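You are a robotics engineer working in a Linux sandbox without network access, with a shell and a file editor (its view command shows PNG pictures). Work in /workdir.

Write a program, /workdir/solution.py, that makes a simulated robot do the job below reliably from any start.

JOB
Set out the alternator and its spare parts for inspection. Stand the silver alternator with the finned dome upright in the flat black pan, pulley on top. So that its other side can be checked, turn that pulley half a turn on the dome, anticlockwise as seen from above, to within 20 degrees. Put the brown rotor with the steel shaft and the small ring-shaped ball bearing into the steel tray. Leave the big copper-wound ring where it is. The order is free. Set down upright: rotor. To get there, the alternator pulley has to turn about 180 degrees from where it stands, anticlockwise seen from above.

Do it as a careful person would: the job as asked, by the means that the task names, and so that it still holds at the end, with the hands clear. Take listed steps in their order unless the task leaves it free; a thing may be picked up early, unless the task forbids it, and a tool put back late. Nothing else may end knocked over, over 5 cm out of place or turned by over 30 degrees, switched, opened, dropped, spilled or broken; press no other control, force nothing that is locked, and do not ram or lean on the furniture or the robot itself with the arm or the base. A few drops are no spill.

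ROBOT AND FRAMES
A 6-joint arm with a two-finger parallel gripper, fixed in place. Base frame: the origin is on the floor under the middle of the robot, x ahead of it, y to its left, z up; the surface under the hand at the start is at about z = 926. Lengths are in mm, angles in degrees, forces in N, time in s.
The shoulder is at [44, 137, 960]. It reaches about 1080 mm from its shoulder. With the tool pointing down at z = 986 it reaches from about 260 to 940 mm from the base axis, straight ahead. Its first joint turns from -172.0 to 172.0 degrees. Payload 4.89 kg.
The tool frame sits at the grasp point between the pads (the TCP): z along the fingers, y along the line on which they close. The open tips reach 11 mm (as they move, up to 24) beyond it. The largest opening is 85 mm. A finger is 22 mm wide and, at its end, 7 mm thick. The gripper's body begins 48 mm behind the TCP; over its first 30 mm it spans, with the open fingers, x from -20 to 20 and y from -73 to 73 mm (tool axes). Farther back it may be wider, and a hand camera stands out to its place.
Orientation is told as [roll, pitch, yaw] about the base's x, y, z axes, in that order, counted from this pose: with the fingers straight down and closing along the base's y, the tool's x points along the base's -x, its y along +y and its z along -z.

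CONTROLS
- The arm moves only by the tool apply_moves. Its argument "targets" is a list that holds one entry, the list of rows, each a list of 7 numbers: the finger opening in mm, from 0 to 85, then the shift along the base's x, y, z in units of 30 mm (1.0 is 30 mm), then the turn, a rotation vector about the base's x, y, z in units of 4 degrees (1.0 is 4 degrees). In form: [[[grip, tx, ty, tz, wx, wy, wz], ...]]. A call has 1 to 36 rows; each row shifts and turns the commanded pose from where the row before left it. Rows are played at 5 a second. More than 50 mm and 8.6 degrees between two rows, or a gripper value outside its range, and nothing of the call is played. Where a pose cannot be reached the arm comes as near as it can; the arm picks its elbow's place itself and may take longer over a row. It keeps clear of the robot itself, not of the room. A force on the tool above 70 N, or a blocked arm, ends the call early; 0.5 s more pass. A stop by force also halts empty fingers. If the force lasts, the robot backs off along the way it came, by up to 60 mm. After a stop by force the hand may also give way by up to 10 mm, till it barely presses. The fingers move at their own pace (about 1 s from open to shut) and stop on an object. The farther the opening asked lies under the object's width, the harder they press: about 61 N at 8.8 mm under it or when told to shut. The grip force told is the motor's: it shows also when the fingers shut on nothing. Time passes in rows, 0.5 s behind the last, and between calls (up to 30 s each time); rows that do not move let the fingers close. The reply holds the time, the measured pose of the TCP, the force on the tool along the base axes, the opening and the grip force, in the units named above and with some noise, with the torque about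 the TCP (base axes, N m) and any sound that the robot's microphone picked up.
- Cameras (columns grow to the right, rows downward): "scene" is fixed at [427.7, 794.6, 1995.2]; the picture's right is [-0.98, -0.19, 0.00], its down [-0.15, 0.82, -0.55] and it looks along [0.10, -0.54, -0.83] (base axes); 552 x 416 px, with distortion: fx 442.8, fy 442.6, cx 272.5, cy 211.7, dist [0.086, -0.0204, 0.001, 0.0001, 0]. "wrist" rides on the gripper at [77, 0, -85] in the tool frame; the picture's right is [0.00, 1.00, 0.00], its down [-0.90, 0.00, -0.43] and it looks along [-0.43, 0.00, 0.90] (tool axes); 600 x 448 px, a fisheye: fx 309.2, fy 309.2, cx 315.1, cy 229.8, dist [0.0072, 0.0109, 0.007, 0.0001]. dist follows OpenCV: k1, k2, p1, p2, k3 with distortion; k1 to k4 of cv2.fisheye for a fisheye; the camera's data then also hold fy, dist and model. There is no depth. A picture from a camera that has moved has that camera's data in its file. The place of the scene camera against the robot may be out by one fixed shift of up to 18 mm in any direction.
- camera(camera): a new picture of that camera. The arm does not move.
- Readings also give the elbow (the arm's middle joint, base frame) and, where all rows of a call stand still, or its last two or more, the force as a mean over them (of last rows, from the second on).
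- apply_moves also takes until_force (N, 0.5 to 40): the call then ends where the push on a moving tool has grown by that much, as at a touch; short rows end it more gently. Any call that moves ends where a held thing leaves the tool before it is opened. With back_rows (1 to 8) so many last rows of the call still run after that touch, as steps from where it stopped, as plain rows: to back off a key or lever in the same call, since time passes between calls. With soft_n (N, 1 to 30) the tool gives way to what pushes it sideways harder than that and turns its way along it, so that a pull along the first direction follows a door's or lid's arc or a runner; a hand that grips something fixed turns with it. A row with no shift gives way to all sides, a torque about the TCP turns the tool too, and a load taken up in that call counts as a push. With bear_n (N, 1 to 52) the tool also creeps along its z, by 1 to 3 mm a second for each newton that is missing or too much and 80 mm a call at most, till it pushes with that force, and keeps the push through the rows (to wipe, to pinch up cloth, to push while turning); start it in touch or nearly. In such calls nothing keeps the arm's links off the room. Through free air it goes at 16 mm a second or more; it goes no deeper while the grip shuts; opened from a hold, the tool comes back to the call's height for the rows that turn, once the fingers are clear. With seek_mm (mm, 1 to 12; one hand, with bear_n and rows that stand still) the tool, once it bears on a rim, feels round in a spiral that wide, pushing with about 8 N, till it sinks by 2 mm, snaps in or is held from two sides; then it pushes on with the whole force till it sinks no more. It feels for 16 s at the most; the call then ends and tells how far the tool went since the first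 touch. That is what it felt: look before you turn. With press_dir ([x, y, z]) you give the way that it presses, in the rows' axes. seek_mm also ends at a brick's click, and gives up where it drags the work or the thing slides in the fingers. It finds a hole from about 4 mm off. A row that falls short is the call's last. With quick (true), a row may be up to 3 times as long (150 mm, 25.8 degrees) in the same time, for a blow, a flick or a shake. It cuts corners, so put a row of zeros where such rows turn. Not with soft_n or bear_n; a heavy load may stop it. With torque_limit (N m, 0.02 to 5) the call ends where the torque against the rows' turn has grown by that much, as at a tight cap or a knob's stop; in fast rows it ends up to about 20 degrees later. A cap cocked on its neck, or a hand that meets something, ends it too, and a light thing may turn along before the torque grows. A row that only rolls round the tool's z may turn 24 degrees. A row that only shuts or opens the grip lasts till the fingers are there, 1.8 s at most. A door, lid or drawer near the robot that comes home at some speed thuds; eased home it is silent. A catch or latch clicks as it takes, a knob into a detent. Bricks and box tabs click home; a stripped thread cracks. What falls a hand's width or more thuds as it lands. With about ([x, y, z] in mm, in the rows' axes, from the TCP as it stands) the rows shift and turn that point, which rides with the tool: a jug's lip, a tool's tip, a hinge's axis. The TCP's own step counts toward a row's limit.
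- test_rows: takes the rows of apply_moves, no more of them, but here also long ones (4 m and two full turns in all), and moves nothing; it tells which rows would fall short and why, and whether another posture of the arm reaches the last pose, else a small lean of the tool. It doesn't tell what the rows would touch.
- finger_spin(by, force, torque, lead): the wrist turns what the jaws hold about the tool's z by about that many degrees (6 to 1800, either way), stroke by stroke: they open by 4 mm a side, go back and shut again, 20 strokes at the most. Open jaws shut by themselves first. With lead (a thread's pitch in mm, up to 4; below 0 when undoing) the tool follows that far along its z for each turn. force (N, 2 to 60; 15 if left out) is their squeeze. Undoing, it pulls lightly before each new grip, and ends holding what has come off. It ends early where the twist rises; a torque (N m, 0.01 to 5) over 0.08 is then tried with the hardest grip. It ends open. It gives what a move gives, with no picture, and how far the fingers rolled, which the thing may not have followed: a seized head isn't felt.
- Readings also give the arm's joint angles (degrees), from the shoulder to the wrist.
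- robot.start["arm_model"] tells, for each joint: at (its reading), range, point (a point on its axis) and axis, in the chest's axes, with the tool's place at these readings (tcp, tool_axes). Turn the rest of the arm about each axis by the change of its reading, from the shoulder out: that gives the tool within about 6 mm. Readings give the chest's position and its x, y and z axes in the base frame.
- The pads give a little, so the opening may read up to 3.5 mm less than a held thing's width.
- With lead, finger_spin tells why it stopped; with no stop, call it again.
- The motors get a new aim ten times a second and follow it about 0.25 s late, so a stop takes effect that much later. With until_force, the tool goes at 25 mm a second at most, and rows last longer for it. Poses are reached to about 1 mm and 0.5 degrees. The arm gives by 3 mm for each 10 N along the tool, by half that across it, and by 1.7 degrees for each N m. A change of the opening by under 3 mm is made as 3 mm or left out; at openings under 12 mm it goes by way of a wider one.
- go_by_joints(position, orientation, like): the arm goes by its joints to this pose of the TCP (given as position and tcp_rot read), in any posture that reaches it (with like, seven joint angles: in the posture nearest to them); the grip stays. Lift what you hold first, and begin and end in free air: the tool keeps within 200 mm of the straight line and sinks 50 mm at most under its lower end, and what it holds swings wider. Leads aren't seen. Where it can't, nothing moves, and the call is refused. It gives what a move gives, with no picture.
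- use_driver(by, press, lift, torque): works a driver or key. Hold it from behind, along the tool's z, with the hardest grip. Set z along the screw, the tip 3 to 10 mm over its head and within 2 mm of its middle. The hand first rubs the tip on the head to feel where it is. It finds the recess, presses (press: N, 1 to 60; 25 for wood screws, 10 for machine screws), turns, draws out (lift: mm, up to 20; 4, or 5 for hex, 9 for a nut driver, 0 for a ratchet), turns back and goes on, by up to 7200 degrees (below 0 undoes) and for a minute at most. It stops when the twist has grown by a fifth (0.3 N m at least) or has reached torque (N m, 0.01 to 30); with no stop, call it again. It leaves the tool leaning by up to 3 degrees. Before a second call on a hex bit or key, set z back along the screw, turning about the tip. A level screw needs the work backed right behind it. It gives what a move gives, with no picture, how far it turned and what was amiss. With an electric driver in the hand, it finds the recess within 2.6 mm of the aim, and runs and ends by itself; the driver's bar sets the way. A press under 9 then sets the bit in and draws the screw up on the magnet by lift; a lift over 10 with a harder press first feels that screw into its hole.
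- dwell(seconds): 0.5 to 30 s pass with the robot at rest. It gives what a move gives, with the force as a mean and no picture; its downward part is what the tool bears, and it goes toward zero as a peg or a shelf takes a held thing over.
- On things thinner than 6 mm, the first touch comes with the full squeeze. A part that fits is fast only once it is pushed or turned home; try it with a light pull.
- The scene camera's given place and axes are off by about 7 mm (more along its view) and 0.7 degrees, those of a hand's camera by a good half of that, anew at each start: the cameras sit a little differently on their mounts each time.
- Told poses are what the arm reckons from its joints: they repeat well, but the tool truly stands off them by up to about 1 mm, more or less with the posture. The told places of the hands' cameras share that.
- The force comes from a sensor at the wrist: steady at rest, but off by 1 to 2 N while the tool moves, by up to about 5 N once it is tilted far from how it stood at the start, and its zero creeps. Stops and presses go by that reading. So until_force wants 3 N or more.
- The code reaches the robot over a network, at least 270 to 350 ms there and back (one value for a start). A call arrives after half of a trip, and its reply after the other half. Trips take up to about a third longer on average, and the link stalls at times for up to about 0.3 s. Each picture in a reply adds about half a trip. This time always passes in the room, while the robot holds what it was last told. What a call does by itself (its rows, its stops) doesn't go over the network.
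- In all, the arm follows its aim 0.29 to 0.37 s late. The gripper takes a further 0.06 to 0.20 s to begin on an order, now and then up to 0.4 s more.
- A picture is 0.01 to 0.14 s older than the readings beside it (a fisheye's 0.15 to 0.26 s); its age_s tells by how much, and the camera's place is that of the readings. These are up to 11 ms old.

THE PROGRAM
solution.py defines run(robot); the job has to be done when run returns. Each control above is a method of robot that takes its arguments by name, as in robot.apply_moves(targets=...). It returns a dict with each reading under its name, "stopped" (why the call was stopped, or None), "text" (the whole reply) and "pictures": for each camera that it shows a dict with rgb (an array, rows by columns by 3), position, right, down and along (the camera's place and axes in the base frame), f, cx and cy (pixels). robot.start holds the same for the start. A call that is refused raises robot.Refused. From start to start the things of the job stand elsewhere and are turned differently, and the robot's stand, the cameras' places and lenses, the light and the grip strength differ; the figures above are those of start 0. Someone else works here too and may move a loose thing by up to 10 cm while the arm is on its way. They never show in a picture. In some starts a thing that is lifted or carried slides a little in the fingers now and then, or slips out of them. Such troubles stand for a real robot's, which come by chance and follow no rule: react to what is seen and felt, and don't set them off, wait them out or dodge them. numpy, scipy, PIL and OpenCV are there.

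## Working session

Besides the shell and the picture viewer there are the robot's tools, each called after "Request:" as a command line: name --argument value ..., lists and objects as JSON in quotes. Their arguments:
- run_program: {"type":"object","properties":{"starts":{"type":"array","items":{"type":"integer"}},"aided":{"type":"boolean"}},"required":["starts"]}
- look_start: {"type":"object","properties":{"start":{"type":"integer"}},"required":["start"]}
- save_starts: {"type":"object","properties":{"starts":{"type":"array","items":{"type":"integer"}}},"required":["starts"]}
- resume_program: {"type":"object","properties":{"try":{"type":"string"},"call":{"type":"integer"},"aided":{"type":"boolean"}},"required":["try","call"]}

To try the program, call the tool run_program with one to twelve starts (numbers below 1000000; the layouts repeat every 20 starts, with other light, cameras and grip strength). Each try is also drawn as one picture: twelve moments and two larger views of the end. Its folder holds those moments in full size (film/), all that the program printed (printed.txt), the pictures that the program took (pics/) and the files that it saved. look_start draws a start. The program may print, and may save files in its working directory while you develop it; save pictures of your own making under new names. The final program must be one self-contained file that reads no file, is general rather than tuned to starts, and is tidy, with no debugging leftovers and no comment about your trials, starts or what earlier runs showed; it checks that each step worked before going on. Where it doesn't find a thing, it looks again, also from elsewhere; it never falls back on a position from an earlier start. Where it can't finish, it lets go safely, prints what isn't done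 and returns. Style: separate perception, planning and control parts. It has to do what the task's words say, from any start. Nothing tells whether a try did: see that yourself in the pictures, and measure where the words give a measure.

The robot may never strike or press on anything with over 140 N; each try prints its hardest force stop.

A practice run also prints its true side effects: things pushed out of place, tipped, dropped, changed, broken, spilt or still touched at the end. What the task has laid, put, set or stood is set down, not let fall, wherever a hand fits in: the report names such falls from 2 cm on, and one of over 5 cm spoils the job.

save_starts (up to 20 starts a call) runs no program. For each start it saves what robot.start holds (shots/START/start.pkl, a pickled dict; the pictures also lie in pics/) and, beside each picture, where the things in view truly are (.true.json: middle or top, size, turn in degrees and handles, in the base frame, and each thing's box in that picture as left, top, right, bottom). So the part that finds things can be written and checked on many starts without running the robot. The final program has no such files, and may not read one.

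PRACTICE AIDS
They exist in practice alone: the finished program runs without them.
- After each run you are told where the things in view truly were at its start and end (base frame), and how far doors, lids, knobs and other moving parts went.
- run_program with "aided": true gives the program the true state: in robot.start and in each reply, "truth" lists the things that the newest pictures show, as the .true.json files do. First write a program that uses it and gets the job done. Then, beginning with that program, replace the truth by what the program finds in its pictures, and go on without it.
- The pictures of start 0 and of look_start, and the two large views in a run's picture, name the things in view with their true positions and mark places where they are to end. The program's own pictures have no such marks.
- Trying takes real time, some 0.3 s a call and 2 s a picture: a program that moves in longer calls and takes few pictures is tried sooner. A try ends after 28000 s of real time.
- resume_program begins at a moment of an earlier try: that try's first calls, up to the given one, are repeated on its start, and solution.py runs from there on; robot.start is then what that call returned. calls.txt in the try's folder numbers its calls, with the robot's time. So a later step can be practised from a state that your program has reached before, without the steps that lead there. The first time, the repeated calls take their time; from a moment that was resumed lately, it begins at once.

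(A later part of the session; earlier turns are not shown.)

View /tmp/m_scene_0.png

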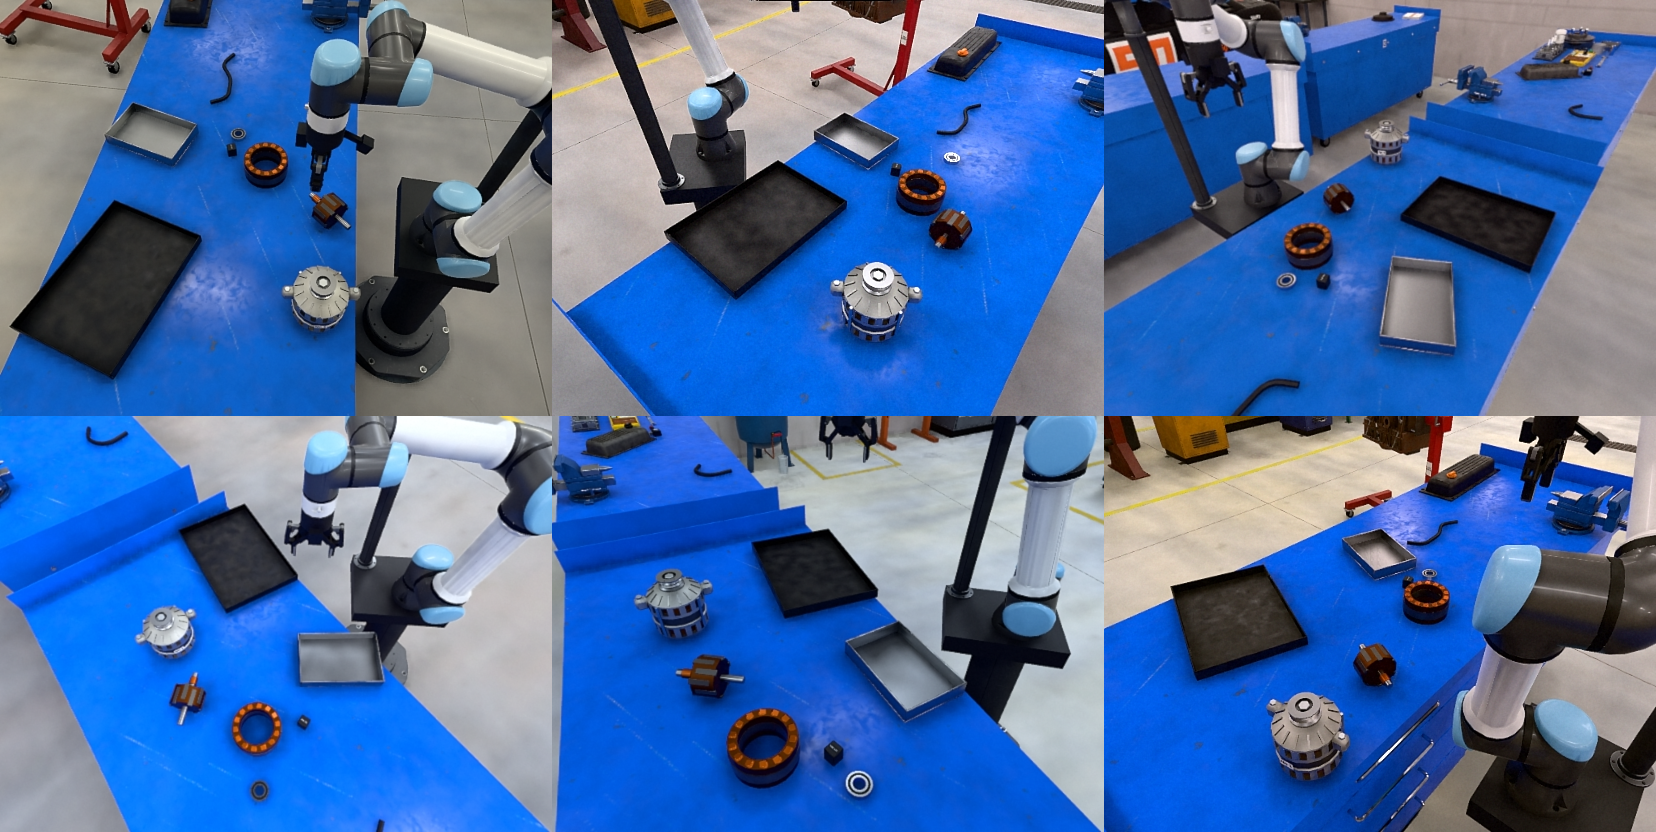

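View /tmp/m_wrist_0.png

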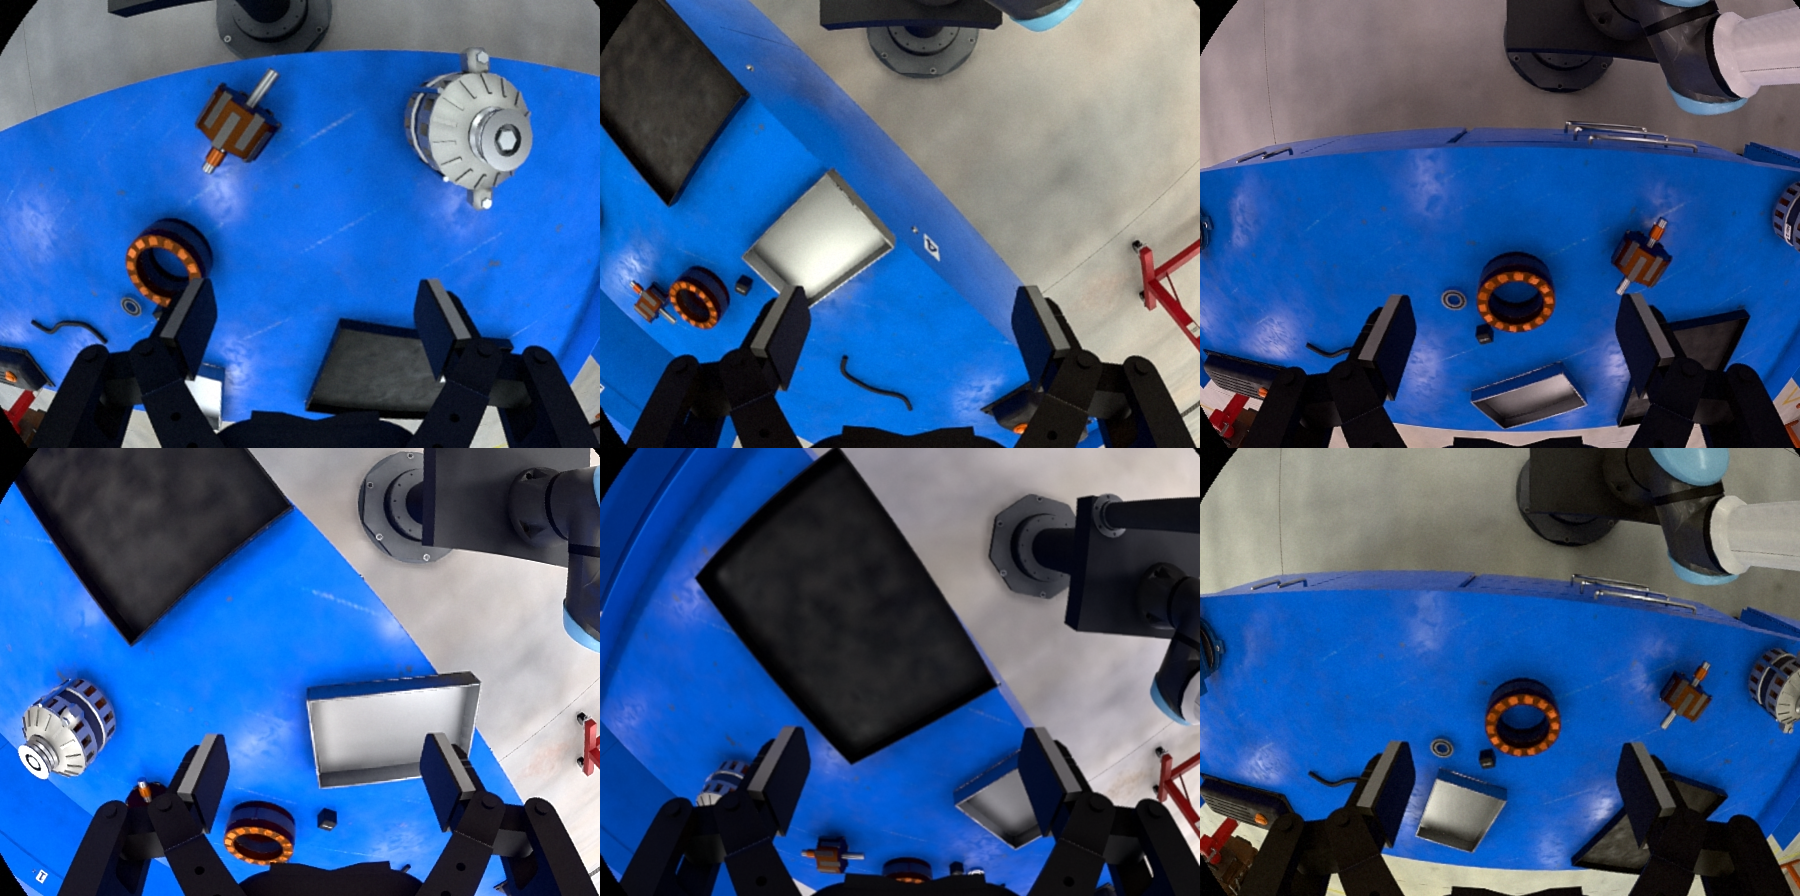

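View /tmp/m_scene_6.png

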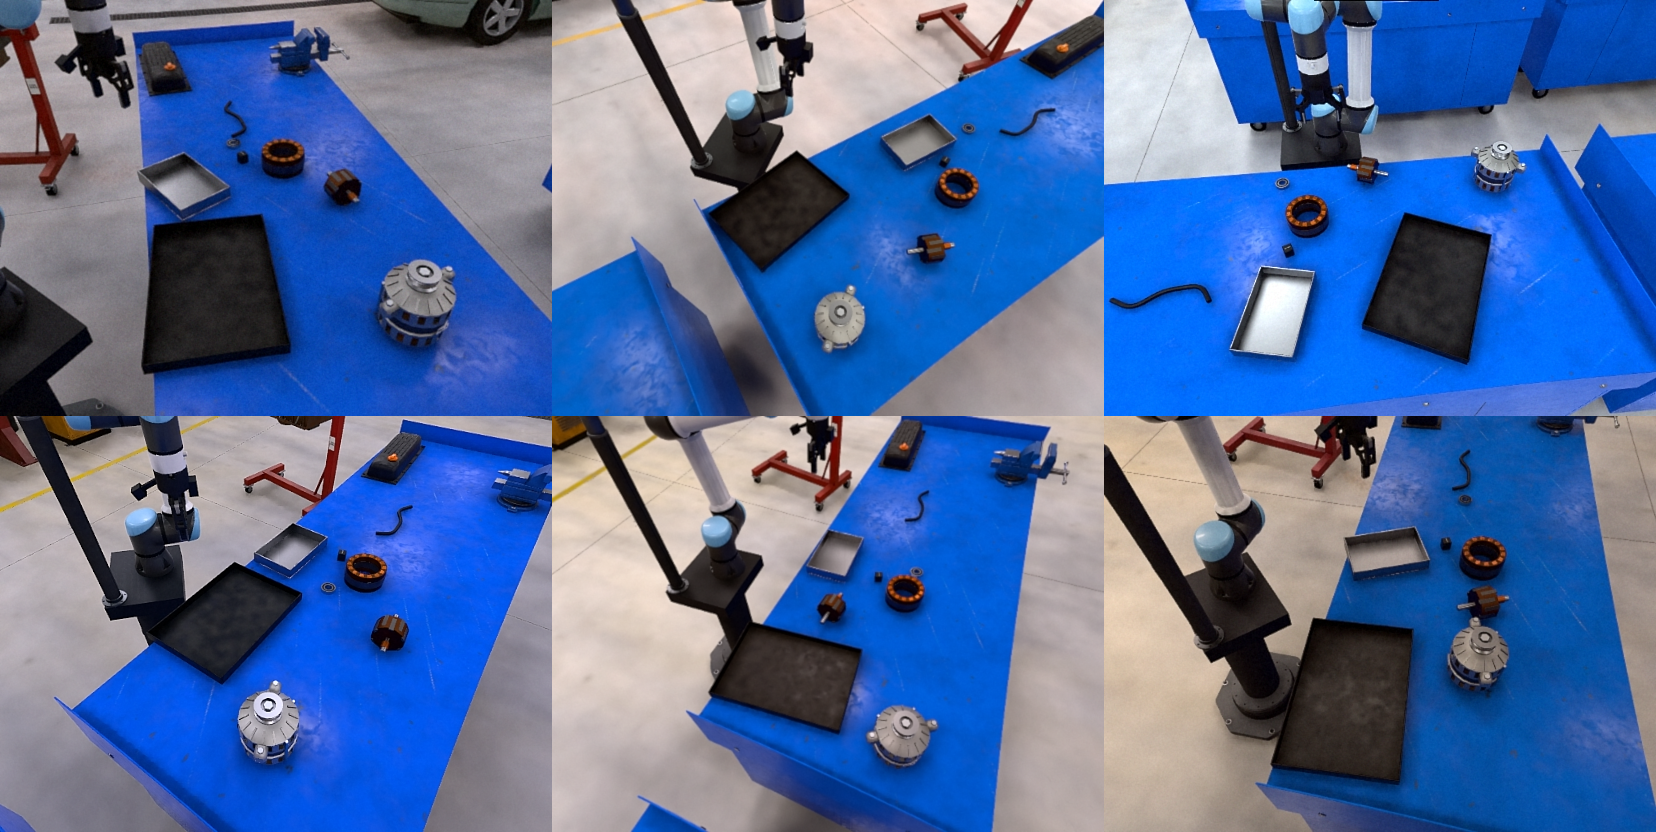

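View /tmp/m_scene_12.png

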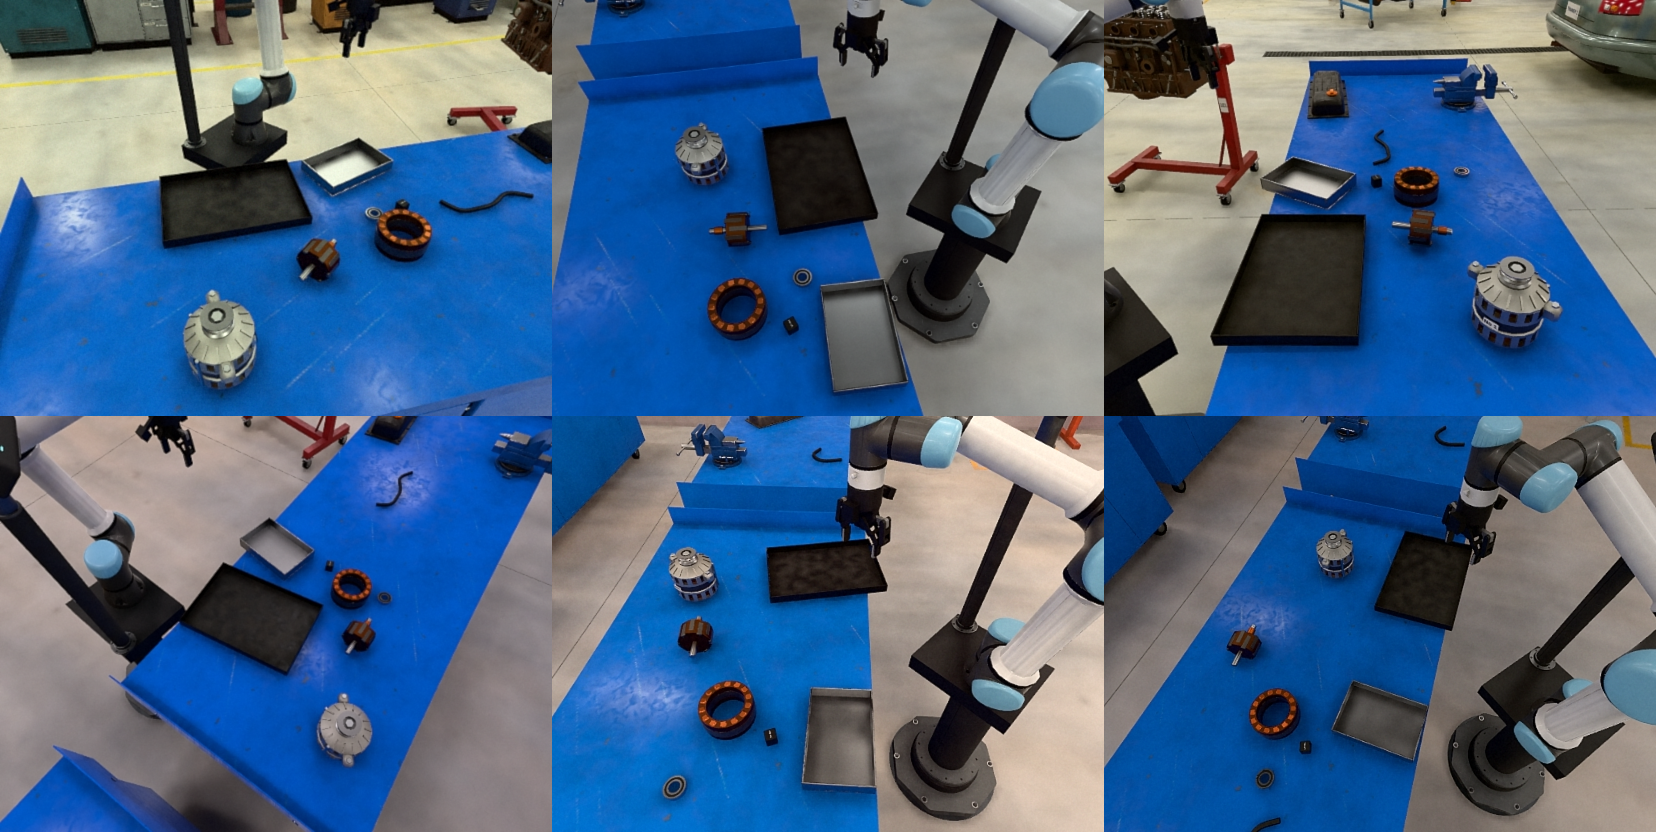

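```bash
cd /workdir; cat > /tmp/a.py <<'E'
import json,pickle,numpy as np
from scipy.spatial.transform import Rotation as Rot
np.set_printoptions(precision=2,suppress=True,linewidth=200)
for s in range(20):
    d=pickle.load(open(f'shots/{s}/start.pkl','rb'))
    R=Rot.from_euler('xyz',d['tcp_rot'],degrees=True).as_matrix()@np.diag([-1,1,-1])
    w=d['pictures']['wrist']
    T={t['name']:t for t in json.load(open(f'shots/{s}/pics/000_scene.true.json'))['things'][::-1]}
    rs=[round(np.hypot(*(np.array(T[n].get('centre',T[n].get('top')))[:2]-[60,0]))) for n in ['alternator','drip pan','alternator rotor','ball bearing','tray far']]
    print(s,R.T@(w['position']-d['position']),R.T@w['along'],w['cx'],w['cy'],d['chest position'],d['arm_model']['point'][0],rs)
print([t for t in json.load(open(f'shots/3/pics/000_scene.true.json'))['things'] if t['name']=='drip pan'])
E
python3 /tmp/a.py
```

```text
0 [ 75.25  -1.03 -84.13] [-0.43  0.    0.9 ] 315.1 229.8 [0.0, 0.0, 959.9] [60.0, 0.0, 0.0] [487, 934, 345, 681, 929]
1 [ 75.2   -0.88 -83.8 ] [-0.43  0.    0.9 ] 315.1 229.8 [-0.1, 0.0, 959.8] [60.0, 0.0, 0.0] [945, 561, 929, 856, 540]
2 [ 75.4  -0.8 -83.9] [-0.43 -0.    0.9 ] 315.1 229.8 [-0.1, -0.1, 960.0] [60.0, 0.0, 0.0] [524, 858, 437, 627, 870]
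3 [ 75.2   -1.25 -84.  ] [-0.43  0.    0.9 ] 315.1 229.8 [-0.0, 0.2, 960.0] [60.0, 0.0, 0.0] [878, 664, 893, 890, 469]
4 [ 75.3   -1.18 -84.  ] [-0.43 -0.    0.9 ] 315.1 229.8 [0.0, 0.2, 960.1] [60.0, 0.0, 0.0] [990, 659, 936, 821, 544]
5 [ 75.25  -1.12 -83.77] [-0.43  0.    0.9 ] 315.1 229.8 [0.0, -0.1, 960.1] [60.0, 0.0, 0.0] [496, 874, 417, 676, 845]
6 [ 75.2  -0.8 -84. ] [-0.43 -0.    0.9 ] 315.1 229.8 [0.0, -0.0, 960.0] [60.0, 0.0, 0.0] [972, 547, 921, 803, 543]
7 [ 75.4   -1.28 -84.1 ] [-0.43  0.    0.9 ] 315.1 229.8 [-0.2, -0.0, 960.1] [60.0, 0.0, 0.0] [906, 463, 894, 906, 704]
8 [ 75.   -1.  -84.1] [-0.43  0.    0.9 ] 315.1 229.8 [0.1, 0.1, 960.1] [60.0, 0.0, 0.0] [704, 831, 380, 388, 850]
9 [ 75.3   -0.67 -83.9 ] [-0.43  0.    0.9 ] 315.1 229.8 [0.2, 0.0, 960.0] [60.0, 0.0, 0.0] [944, 549, 966, 729, 560]
10 [ 75.15  -0.8  -84.03] [-0.43  0.    0.9 ] 315.1 229.8 [0.0, -0.2, 960.0] [60.0, 0.0, 0.0] [1045, 697, 598, 811, 488]
11 [ 75.4   -0.95 -84.1 ] [-0.43 -0.    0.9 ] 315.1 229.8 [-0.1, 0.1, 959.9] [60.0, 0.0, 0.0] [853, 651, 824, 859, 526]
12 [ 75.2  -0.9 -84. ] [-0.43 -0.    0.9 ] 315.1 229.8 [-0.1, -0.1, 959.9] [60.0, 0.0, 0.0] [1045, 564, 845, 731, 524]
13 [ 75.15  -0.9  -83.57] [-0.43 -0.    0.9 ] 315.1 229.8 [-0.0, -0.1, 959.9] [60.0, 0.0, 0.0] [875, 547, 767, 650, 626]
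14 [ 74.95  -1.07 -83.87] [-0.43 -0.    0.9 ] 315.1 229.8 [-0.1, -0.0, 959.9] [60.0, 0.0, 0.0] [971, 531, 824, 1075, 626]
15 [ 75.2   -0.87 -83.8 ] [-0.43 -0.    0.9 ] 315.1 229.8 [-0.2, 0.1, 959.9] [60.0, 0.0, 0.0] [959, 541, 894, 972, 603]
16 [ 75.25  -0.9  -84.23] [-0.43  0.    0.9 ] 315.1 229.8 [0.0, 0.2, 960.2] [60.0, 0.0, 0.0] [981, 638, 889, 926, 554]
17 [ 75.3  -0.8 -84. ] [-0.43 -0.    0.9 ] 315.1 229.8 [0.2, 0.1, 959.9] [60.0, 0.0, 0.0] [916, 631, 1013, 891, 563]
18 [ 75.15  -1.07 -83.97] [-0.43  0.    0.9 ] 315.1 229.8 [-0.1, 0.1, 959.9] [60.0, 0.0, 0.0] [1000, 501, 802, 1002, 622]
19 [ 75.3   -0.75 -83.8 ] [-0.43 -0.    0.9 ] 315.1 229.8 [0.1, 0.1, 960.1] [60.0, 0.0, 0.0] [1001, 568, 861, 1031, 573]
[{'name': 'drip pan', 'top': [39.0, -664.0, 932.0], 'size': [388.0, 268.0], 'yaw': 35.0}, {'name': 'drip pan', 'centre': [39.0, -664.0, 943.0], 'size': [400.0, 280.0, 30.0], 'yaw': 35.0, 'tilt': 0, 'foot_top_z': [928.0, 958.0], 'box': [178, 87, 298, 197]}]
```

```bash
mkdir -p /workdir/dev; cd /workdir; cat > dev/base.py <<'E'
import numpy as np, cv2, pickle
from scipy.spatial.transform import Rotation as Rot
np.set_printoptions(precision=1,suppress=True,linewidth=200)
DOWN=np.diag([-1.,1,-1])
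def rz(a): return Rot.from_euler('z',a,degrees=True).as_matrix()
def ry(a): return Rot.from_euler('y',a,degrees=True).as_matrix()
def tool(yaw,lean=0): return rz(yaw)@ry(-lean)@DOWN
class Arm:
    def __init__(s,robot):
        s.r=robot; s.take(robot.start)
    def take(s,d):
        s.d=d; s.p=np.array(d['position'],float); s.R=Rot.from_euler('xyz',d['tcp_rot'],degrees=True).as_matrix()@DOWN
        return d
    def show(s,tag):
        d=s.d; print(tag,d['clock'],d['position'],d['tcp_rot'],'F',d['contact_force'],'T',d['wrist_torque'],'w',d['width'],d['gripper_force'],d['stopped'],list(d.get('pictures',{})))
    def go(s,p,R=None,g=85,step=40,astep=8,hold=0,**kw):
        R=s.R if R is None else R
        dp=np.array(p,float)-s.p; dr=Rot.from_matrix(R@s.R.T).as_rotvec(degrees=True)
        n=int(max(1,np.ceil(np.linalg.norm(dp)/step),np.ceil(np.linalg.norm(dr)/astep)))
        rows=[[g,*(dp/n/30),*(dr/n/4)]]*n+[[g,0,0,0,0,0,0]]*hold
        for i in range(0,len(rows),36):
            s.take(s.r.apply_moves(targets=[[list(map(float,r)) for r in rows[i:i+36]]],**kw))
            if s.d['stopped']: break
        s.show('go %s'%np.array(p))
    def look(s,target,yaw,lean,dist):
        R=tool(yaw,lean); v=np.array([-0.2,0,0.98])
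        s.go(np.array(target)-R@(np.array([75,-1,-84])+v*dist),R,hold=2)
        return s.r.camera(camera='wrist')
def truth(d): 
    return {t['name']:t for t in d['truth'][::-1]}
E
cat dev/base.py > solution.py; cat >> solution.py <<'E'
def run(robot):
    a=Arm(robot); print(robot.start['truth']); print([x for x in dir(robot) if not x.startswith('_')])
    T=truth(robot.start)
    ro=np.array(T['alternator rotor']['centre']); y=T['alternator rotor']['yaw']-90
    d=a.look(ro,y,-10,200); print(d['text']); print(a.d['text']); print(d.keys(), a.d.keys())
    a.look(ro,y,25,200)
    a.look(ro,y-90,0,220)
    a.look(ro,y-90,35,220)
    a.look(ro,y-90,-20,250)
    a.look(ro,y-90,-55,260)
    a.go([440,180,1250],tool(0))
    al=np.array(T['alternator pulley']['centre'])
    a.look(al,30,-10,170)
    a.look(al-[0,0,30],100,30,230)
    a.look(al-[0,0,30],100,60,230)
    a.go([440,180,1250],tool(0))
    be=np.array(T['ball bearing']['centre'])
    a.look(be,0,-10,250)
    a.look(be,0,-10,190)
    a.go([640,0,1250],tool(0))
    a.look(T['tray far']['top'],0,15,350)
    a.look(T['drip pan']['top'],20,15,400)
    print(robot.test_rows(targets=[[[85,10,0,0,0,0,0]]]))
E
```

```text
(no output)
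```

Request:
run_program --starts '[0]' --aided true

```text
start 0: the program ran to its end; ended at 55 s after 30 calls; force stops 0; side effects: none; picture: runs/002_start0/film.png
truly, at the start (base frame, mm): alternator middle [390.0, 358.0, 990.0], turned -170.0 degrees; drip pan top [912.0, 382.0, 930.0], turned 76.0 degrees; alternator pulley middle [390.0, 358.0, 1069.0], turned to -0.0 degrees (shut 0.0, open 360.0); alternator rotor middle [394.0, 86.0, 970.0], turned 142.0 degrees; tray far top [982.0, -117.0, 930.0], turned -13.0 degrees; ball bearing middle [717.0, -178.0, 933.0], turned -8.0 degrees; stator winding middle [602.0, -51.0, 957.0], turned 94.0 degrees
truly, at the end (base frame, mm): alternator middle [390.0, 358.0, 990.0], turned -170.0 degrees; drip pan top [912.0, 382.0, 930.0], turned 76.0 degrees; alternator pulley middle [390.0, 358.0, 1069.0], turned to -0.0 degrees (shut 0.0, open 360.0); alternator rotor middle [394.0, 86.0, 970.0], turned 142.0 degrees; tray far top [982.0, -117.0, 930.0], turned -13.0 degrees; ball bearing middle [717.0, -178.0, 933.0], turned -8.0 degrees; drip pan middle [912.0, 382.0, 941.0], turned 76.0 degrees
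truly, parts that move: alternator pulley turns from 0 (shut) to 360 (open) degrees: -0 at the start, -0 to -0 on the way, -0 at the end
e []
go [ 436.9  386.2 1143.2] 25.3 [436.7, 386.9, 1142.9] [-0.1, 9.9, 29.7] F [0.5, 0.2, -0.2] T [-0.02, 0.06, 0.03] w 85.1 0.0 None []
go [ 396.9  312.9 1176. ] 29.2 [397.4, 312.6, 1176.5] [-0.3, -29.8, 100.1] F [0.1, -0.9, 1.7] T [0.0, 0.02, 0.01] w 85.1 0.1 None []
go [ 407.8  251.5 1134.8] 31.9 [407.6, 251.7, 1134.5] [0.3, -60.2, 100.0] F [-0.5, -0.7, 2.8] T [-0.3, -0.09, -0.01] w 85.1 0.1 None []
go [ 440  180 1250] 36.5 [440.6, 179.2, 1250.7] [-0.2, 0.1, -0.1] F [0.4, -0.9, -0.4] T [0.13, 0.07, -0.01] w 85.1 0.1 None []
go [ 769.6 -177.  1087.2] 40.5 [769.4, -177.0, 1085.8] [0.2, 9.9, 0.0] F [-0.2, 0.5, -0.1] T [-0.08, 0.0, 0.04] w 85.1 0.1 None []
go [ 771.2 -177.  1027.2] 42.9 [771.6, -176.7, 1028.1] [0.2, 9.9, 0.0] F [0.7, 0.0, 0.0] T [0.02, 0.1, 0.03] w 85.1 0.0 None []
go [ 640    0 1250] 46.1 [638.9, 0.6, 1249.5] [-0.3, 0.2, -0.1] F [0.3, -0.7, -0.3] T [0.11, 0.06, 0.03] w 85.1 0.0 None []
go [ 919.8 -116.  1181.5] 49.3 [918.9, -116.2, 1179.8] [0.1, -15.3, 0.2] F [-0.6, -0.7, -0.2] T [0.11, -0.09, 0.04] w 85.1 0.0 None []
go [ 832.2  354.  1226.2] 53.4 [840.8, 305.6, 1222.7] [0.0, -15.1, 17.9] F [-0.4, -1.3, 0.7] T [0.18, -0.07, 0.06] w 85.1 0.1 None []
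{'stopped': None, 'text': 'would fall short: row 1 (row 1: joint 3 at its end (1 is at the shoulder); short by 298.0 mm and 0.0 degrees; no clear posture reaches the last pose from here)', 'would fall short': 'row 1 (row 1: joint 3 at its end (1 is at the shoulder); short by 298.0 mm and 0.0 degrees; no clear posture reaches the last pose from here)', 'truth': [{'name': 'alternator', 'centre': [390.0, 358.0, 990.0], 'size': [182.0, 134.0, 128.0], 'yaw': -170.0, 'tilt': 0, 'foot_top_z': [926.0, 1054.0]}, {'name': 'drip pan', 'top': [912.0, 382.0, 930.0], 'size': [388.0, 268.0], 'yaw': 76.0}, {'name': 'alternator pulley', 'centre': [390.0, 358.0, 1069.0], 'moves': 'turns', 'axis': [0.0, 0.0, 1.0], 'pivot': [390.0, 358.0, 1065.0], 'now': -0.0, 'shut_open': [0.0, 360.0]}, {'name': 'alternator rotor', 'centre': [394.0, 86.0, 970.0], 'size': [150.0, 89.0, 89.0], 'yaw': 142.0, 'tilt': 0, 'foot_top_z': [926.0, 1015.0]}, {'name': 'tray far', 'top': [982.0, -117.0, 930.0], 'size': [228.0, 148.0], 'yaw': -13.0}, {'name': 'ball bearing', 'centre': [717.0, -178.0, 933.0], 'size': [48.0, 48.0, 13.0], 'yaw': -8.0, 'tilt': 0, 'foot_top_z': [926.0, 939.0]}, {'name': 'drip pan', 'centre': [912.0, 382.0, 941.0], 'size': [400.0, 280.0, 30.0], 'yaw': 76.0, 'tilt': 0, 'foot_top_z': [926.0, 956.0]}], 'pictures': {}}
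```

```bash
cd /workdir/runs/002_start0; ls . pics film; cut -c1-400 printed.txt | head -60; cat calls.txt | cut -c1-200 | head -8; cat > /workdir/dev/mont.py <<'E'
import sys,cv2,numpy as np
out=sys.argv[1]; n=int(sys.argv[2]); fs=sys.argv[3:]
ims=[cv2.resize(cv2.imread(f),(600,448)) for f in fs]
for i,f in zip(ims,fs): cv2.putText(i,f[-28:],(5,15),0,0.5,(0,255,255),1)
while len(ims)%n: ims.append(ims[0]*0)
m=np.vstack([np.hstack(ims[i:i+n]) for i in range(0,len(ims),n)])
if m.shape[1]>1800: m=cv2.resize(m,None,fx=1800/m.shape[1],fy=1800/m.shape[1],interpolation=cv2.INTER_AREA)
cv2.imwrite(out,m)
E
python3 /workdir/dev/mont.py /tmp/a.png 3 $(ls pics/*wrist.png | sed -n 2,7p);python3 /workdir/dev/mont.py /tmp/b.png 3 $(ls pics/*wrist.png | sed -n '8,10p;12,14p')
```

```text
.:
calls.txt
film
film.png
pics
printed.txt
solution.py

film:
00_0s.png
01_6s.png
02_13s.png
03_13s.png
04_19s.png
05_25s.png
06_32s.png
07_40s.png
08_46s.png
09_46s.png
10_53s.png
11_55s.png

pics:
000_scene.json
000_scene.png
000_wrist.json
000_wrist.png
002_wrist.json
002_wrist.png
005_wrist.json
005_wrist.png
007_wrist.json
007_wrist.png
010_wrist.json
010_wrist.png
012_wrist.json
012_wrist.png
015_wrist.json
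015_wrist.png
019_wrist.json
019_wrist.png
021_wrist.json
021_wrist.png
024_wrist.json
024_wrist.png
028_wrist.json
028_wrist.png
030_wrist.json
030_wrist.png
034_wrist.json
034_wrist.png
037_wrist.json
037_wrist.png
[{'name': 'alternator', 'centre': [390.0, 358.0, 990.0], 'size': [182.0, 134.0, 128.0], 'yaw': -170.0, 'tilt': 0, 'foot_top_z': [926.0, 1054.0]}, {'name': 'drip pan', 'top': [912.0, 382.0, 930.0], 'size': [388.0, 268.0], 'yaw': 76.0}, {'name': 'alternator pulley', 'centre': [390.0, 358.0, 1069.0], 'moves': 'turns', 'axis': [0.0, 0.0, 1.0], 'pivot': [390.0, 358.0, 1065.0], 'now': -0.0, 'shut_open':
['Refused', 'start']
go [ 426.4  129.1 1074.2] 2.7 [425.9, 128.8, 1074.3] [-0.1, 10.1, 52.0] F [-0.3, 0.4, 0.0] T [-0.04, -0.03, 0.02] w 85.1 0.1 None []
taken
clock: 2.7
position: [425.9, 128.8, 1074.3]
tcp_rot: [-0.1, 10.1, 52.0]
contact_force: [-0.3, 0.4, 0.0]
mean force: [0.2, 0.11, -0.56]
wrist_torque: [-0.04, -0.03, 0.02]
width: 85.1
gripper_force: 0.1
joint angles: [4.1, -11.6, 0.0, 109.3, 90.9, 97.5, -47.5]
elbow: [-25.9, 1.1, 1375.8]
joints allow a turn about the tool's z of: [220.0, -120.0]
chest position: [0.0, 0.0, 959.9]
chest axes: [[1.0, 0.0, 0.0], [0.0, 1.0, 0.0], [0.0, 0.0, 1.0]]
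dict_keys(['stopped', 'text', 'taken', 'truth', 'pictures']) dict_keys(['stopped', 'text', 'clock', 'position', 'tcp_rot', 'contact_force', 'mean force', 'wrist_torque', 'width', 'gripper_force', 'joint angles', 'elbow', "joints allow a turn about the tool's z of", 'chest position', 'chest axes', 'truth', 'pictures'])
go [ 383.6   74.3 1086.3] 5.6 [383.4, 74.8, 1086.0] [0.2, -25.0, 52.1] F [-0.3, -1.1, 1.6] T [0.1, 0.02, 0.04] w 85.1 0.0 None []
go [ 419.    67.7 1101.6] 10.0 [419.8, 67.6, 1102.0] [-0.3, -0.3, -37.9] F [0.1, -0.6, -0.2] T [0.08, 0.03, 0.03] w 85.1 0.0 None []
go [ 355.1  117.6 1095.6] 13.0 [355.1, 116.9, 1095.2] [0.4, -34.8, -38.1] F [1.0, -0.5, -0.1] T [0.1, 0.09, -0.02] w 85.1 0.1 None []
go [ 456.5   38.4 1112.7] 16.3 [456.8, 38.6, 1112.8] [-0.1, 20.0, -38.2] F [0.4, -0.5, 0.6] T [0.04, 0.05, 0.03] w 85.1 0.0 None []
go [ 515.3   -7.5 1049.1] 19.2 [515.1, -7.2, 1049.3] [0.5, 55.1, -37.6] F [1.1, -0.5, 1.2] T [-0.07, -0.01, 0.1] w 85.1 0.0 None []
go [ 440  180 1250] 22.6 [440.1, 180.0, 1249.9] [-0.3, -0.1, 0.1] F [-0.4, -0.1, 0.4] T [0.06, -0.06, 0.02] w 85.1 0.0 None []
go [ 436.9  386.2 1143.2] 25.3 [436.7, 386.9, 1142.9] [-0.1, 9.9, 29.7] F [0.5, 0.2, -0.2] T [-0.02, 0.06, 0.03] w 85.1 0.0 None []
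go [ 396.9  312.9 1176. ] 29.2 [397.4, 312.6, 1176.5] [-0.3, -29.8, 100.1] F [0.1, -0.9, 1.7] T [0.0, 0.02, 0.01] w 85.1 0.1 None []
go [ 407.8  251.5 1134.8] 31.9 [407.6, 251.7, 1134.5] [0.3, -60.2, 100.0] F [-0.5, -0.7, 2.8] T [-0.3, -0.09, -0.01] w 85.1 0.1 None []
go [ 440  180 1250] 36.5 [440.6, 179.2, 1250.7] [-0.2, 0.1, -0.1] F [0.4, -0.9, -0.4] T [0.13, 0.07, -0.01] w 85.1 0.1 None []
go [ 769.6 -177.  1087.2] 40.5 [769.4, -177.0, 1085.8] [0.2, 9.9, 0.0] F [-0.2, 0.5, -0.1] T [-0.08, 0.0, 0.04] w 85.1 0.1 None []
go [ 771.2 -177.  1027.2] 42.9 [771.6, -176.7, 1028.1] [0.2, 9.9, 0.0] F [0.7, 0.0, 0.0] T [0.02, 0.1, 0.03] w 85.1 0.0 None []
go [ 640    0 1250] 46.1 [638.9, 0.6, 1249.5] [-0.3, 0.2, -0.1] F [0.3, -0.7, -0.3] T [0.11, 0.06, 0.03] w 85.1 0.0 None []
go [ 919.8 -116.  1181.5] 49.3 [918.9, -116.2, 1179.8] [0.1, -15.3, 0.2] F [-0.6, -0.7, -0.2] T [0.11, -0.09, 0.04] w 85.1 0.0 None []
go [ 832.2  354.  1226.2] 53.4 [840.8, 305.6, 1222.7] [0.0, -15.1, 17.9] F [-0.4, -1.3, 0.7] T [0.18, -0.07, 0.06] w 85.1 0.1 None []
{'stopped': None, 'text': 'would fall short: row 1 (row 1: joint 3 at its end (1 is at the shoulder); short by 298.0 mm and 0.0 degrees; no clear posture reaches the last pose from here)', 'would fall short': 'row 1 (row 1: joint 3 at its end (1 is at the shoulder); short by 298.0 mm and 0.0 degrees; no clear posture reaches the last pose from here)', 'truth': [{'name': 'alternator', 'centre': [39
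1 2.7 s apply_moves
2 3.0 s camera
3 5.6 s apply_moves
4 6.0 s camera
5 10.0 s apply_moves
6 10.3 s camera
7 13.0 s apply_moves
8 13.3 s camera
```

View /tmp/a.png

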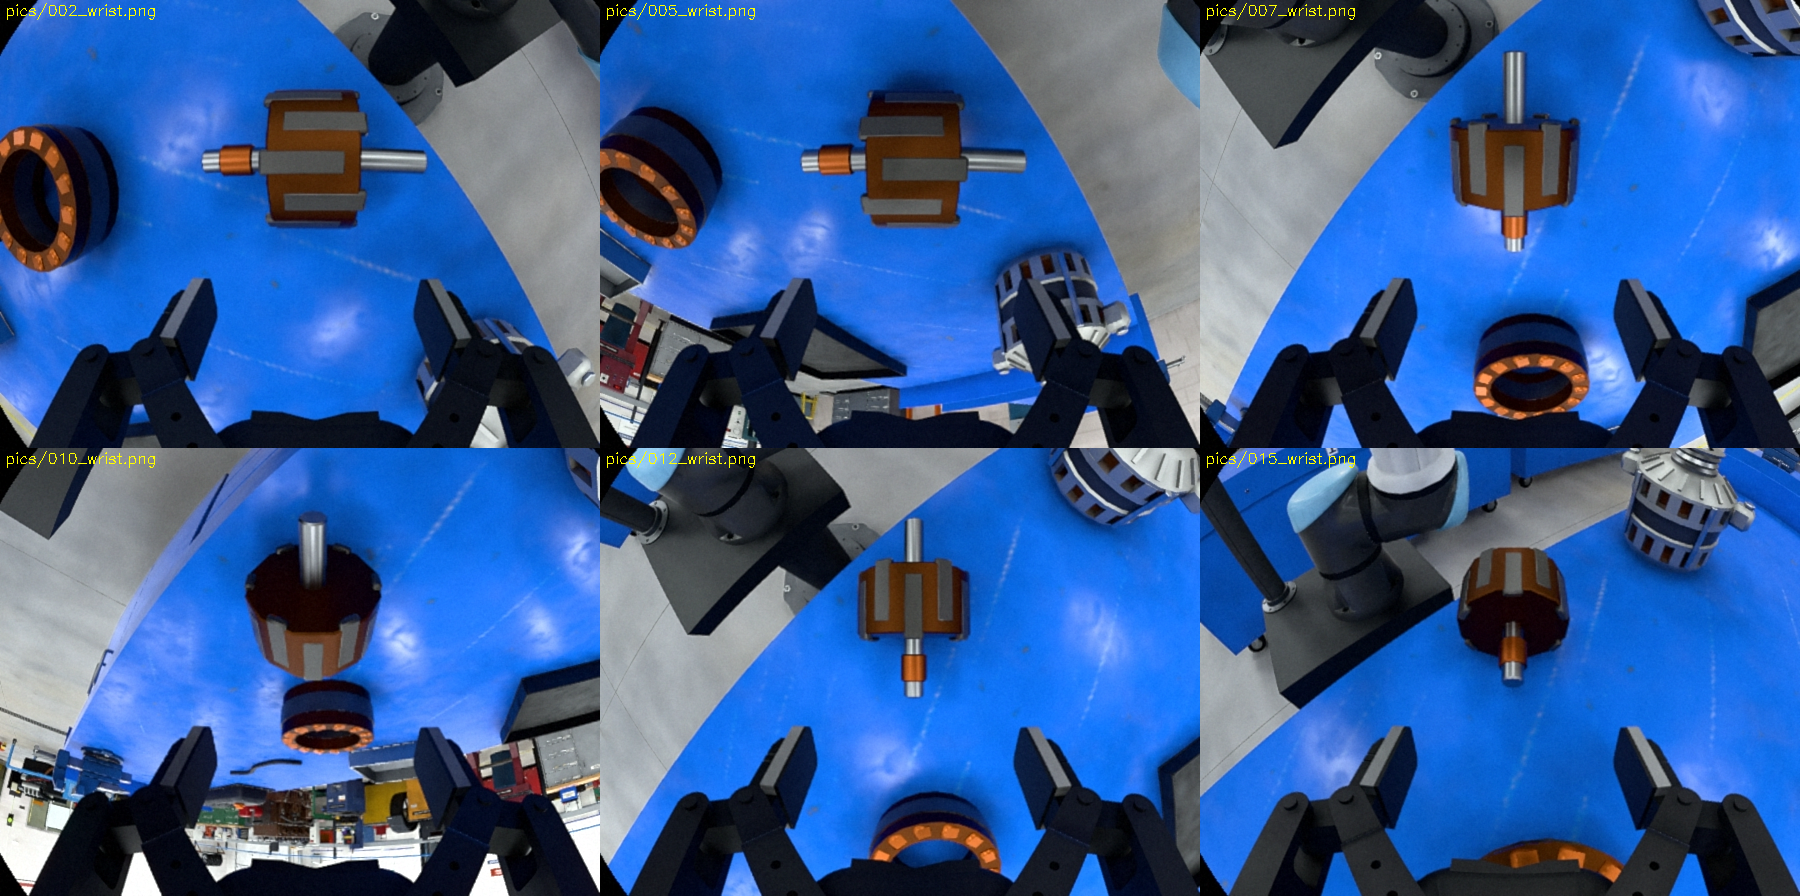

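View /tmp/b.png

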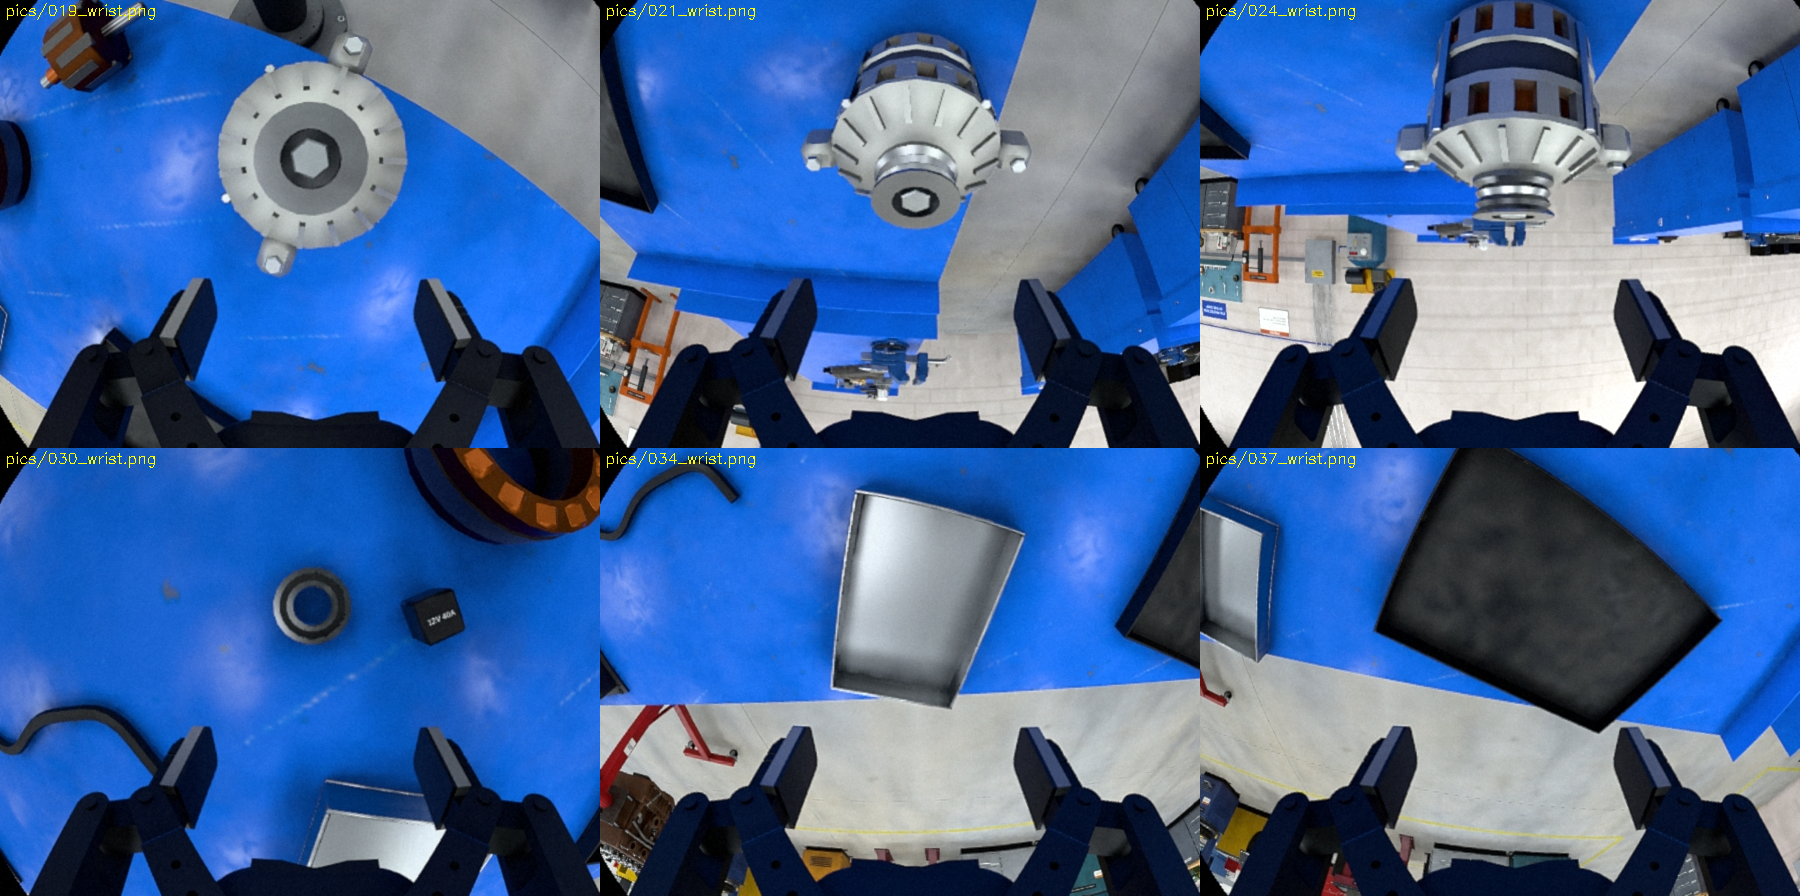

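```bash
cd /workdir; cat > dev/cam.py <<'E'
import numpy as np, cv2, json
def load(f):
    d=json.load(open(f.replace('.png','.json'))); d['rgb']=cv2.imread(f)[:,:,::-1].copy(); return d
def proj(d,P):
    P=np.asarray(P,float); A=np.array([d['right'],d['down'],d['along']]); q=(P-d['position'])@A.T
    k=d['dist']
    if d['model']=='fisheye':
        r=np.hypot(q[...,0],q[...,1])+1e-9; t=np.arctan2(r,q[...,2]); td=t*(1+k[0]*t**2+k[1]*t**4+k[2]*t**6+k[3]*t**8)
        x=q[...,0]/r*td; y=q[...,1]/r*td
    else:
        a=q[...,0]/q[...,2]; b=q[...,1]/q[...,2]; r2=a*a+b*b; g=1+k[0]*r2+k[1]*r2**2+k[4]*r2**3
        x=a*g+2*k[2]*a*b+k[3]*(r2+2*a*a); y=b*g+k[2]*(r2+2*b*b)+2*k[3]*a*b
    return np.stack([d['f']*x+d['cx'],d['fy']*y+d['cy']],-1)
def plane(d,o,u,v,half,res=3,grid=10):
    t=np.arange(-half*res,half*res)/res
    P=np.array(o)+t[None,:,None]*np.array(u)-t[:,None,None]*np.array(v)
    m=proj(d,P).astype(np.float32)
    im=cv2.remap(d['rgb'],m[...,0],m[...,1],cv2.INTER_CUBIC)[:,:,::-1].copy()
    if grid:
        for a in range(-half,half,grid):
            for b in range(-half,half,grid):
                cv2.circle(im,(int((a+half)*res),int((b+half)*res)),2 if a%50==0 and b%50==0 else 1,(0,255,0) if a and b else (0,0,255),-1)
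    return im
E
cat > /tmp/a.py <<'E'
import sys; sys.path.insert(0,'dev')
from cam import *
p='runs/002_start0/pics/%03d_wrist.png'
def e(a): return np.array([np.cos(np.radians(a)),np.sin(np.radians(a)),0])
Z=[0,0,1]
ims=[plane(load(p%2),[394,86,970.5],e(142),e(232),100),plane(load(p%2),[394,86,1015],e(142),e(232),100),plane(load(p%30),[717,-178,939],e(0),e(90),50,6),
plane(load(p%19),[390,358,1084],e(10),e(100),50,6),plane(load(p%24),[390,358,1026],e(10),Z,100),plane(load(p%19),[390,358,1026],e(10),e(100),100)]
cv2.imwrite('/tmp/a.png',np.vstack([np.hstack(ims[:3]),np.hstack(ims[3:])]))
E
python3 /tmp/a.py
cat dev/base.py > solution.py; cat >> solution.py <<'E'
def run(robot):
    a=Arm(robot)
    T=truth(robot.start)
    def tr(*names):
        t=truth(robot.camera(camera='wrist'))
        for n in names: print('    ',{k:v for k,v in t.get(n,{}).items() if k in('name','centre','yaw','tilt','now','foot_top_z')})
    al=np.array(T['alternator pulley']['centre']); up=np.array([0,0,1.])
    for lean in (0,50):
        R=tool(45,lean)
        a.go(al+up*100,R); a.go(al,R,step=15,hold=2); a.go(al,R,hold=2)
        a.go(a.p,g=0,hold=6); tr('alternator','alternator pulley')
        a.go(a.p+up*30,g=0,step=5,hold=3); tr('alternator','alternator pulley'); print(a.d['text'])
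        a.go(a.p,g=0,step=5,hold=3)
        a.go(a.p,rz(-30)@a.R,g=0,astep=3,hold=3); tr('alternator','alternator pulley')
        a.go(a.p-up*40,g=0,step=4,until_force=10); print(a.d['text'])
        a.take(robot.dwell(seconds=0.5)); a.show('dwell'); tr('alternator','alternator pulley')
        a.go(a.p-up*3,g=0,hold=3)
        a.go(a.p,rz(30)@a.R,g=0,astep=3); tr('alternator','alternator pulley')
        a.go(a.p,g=85,hold=4); a.go(a.p+up*100); tr('alternator','alternator pulley')
        al=np.array(truth(a.d)['alternator pulley']['centre'])
    ro=np.array(T['alternator rotor']['centre']); y=T['alternator rotor']['yaw']-90
    R=tool(y,0)
    a.go(ro+up*200,R); a.go(ro+up*37,R,step=15,hold=2); a.go(a.p,g=0,hold=6); tr('alternator rotor')
    a.go(a.p+up*30,g=0,step=5,hold=3); tr('alternator rotor')
    a.go(a.p-up*40,g=0,step=4,until_force=6);a.go(a.p,g=85,hold=4); a.go(a.p+up*100); tr('alternator rotor')
E
```

```text
(no output)
```

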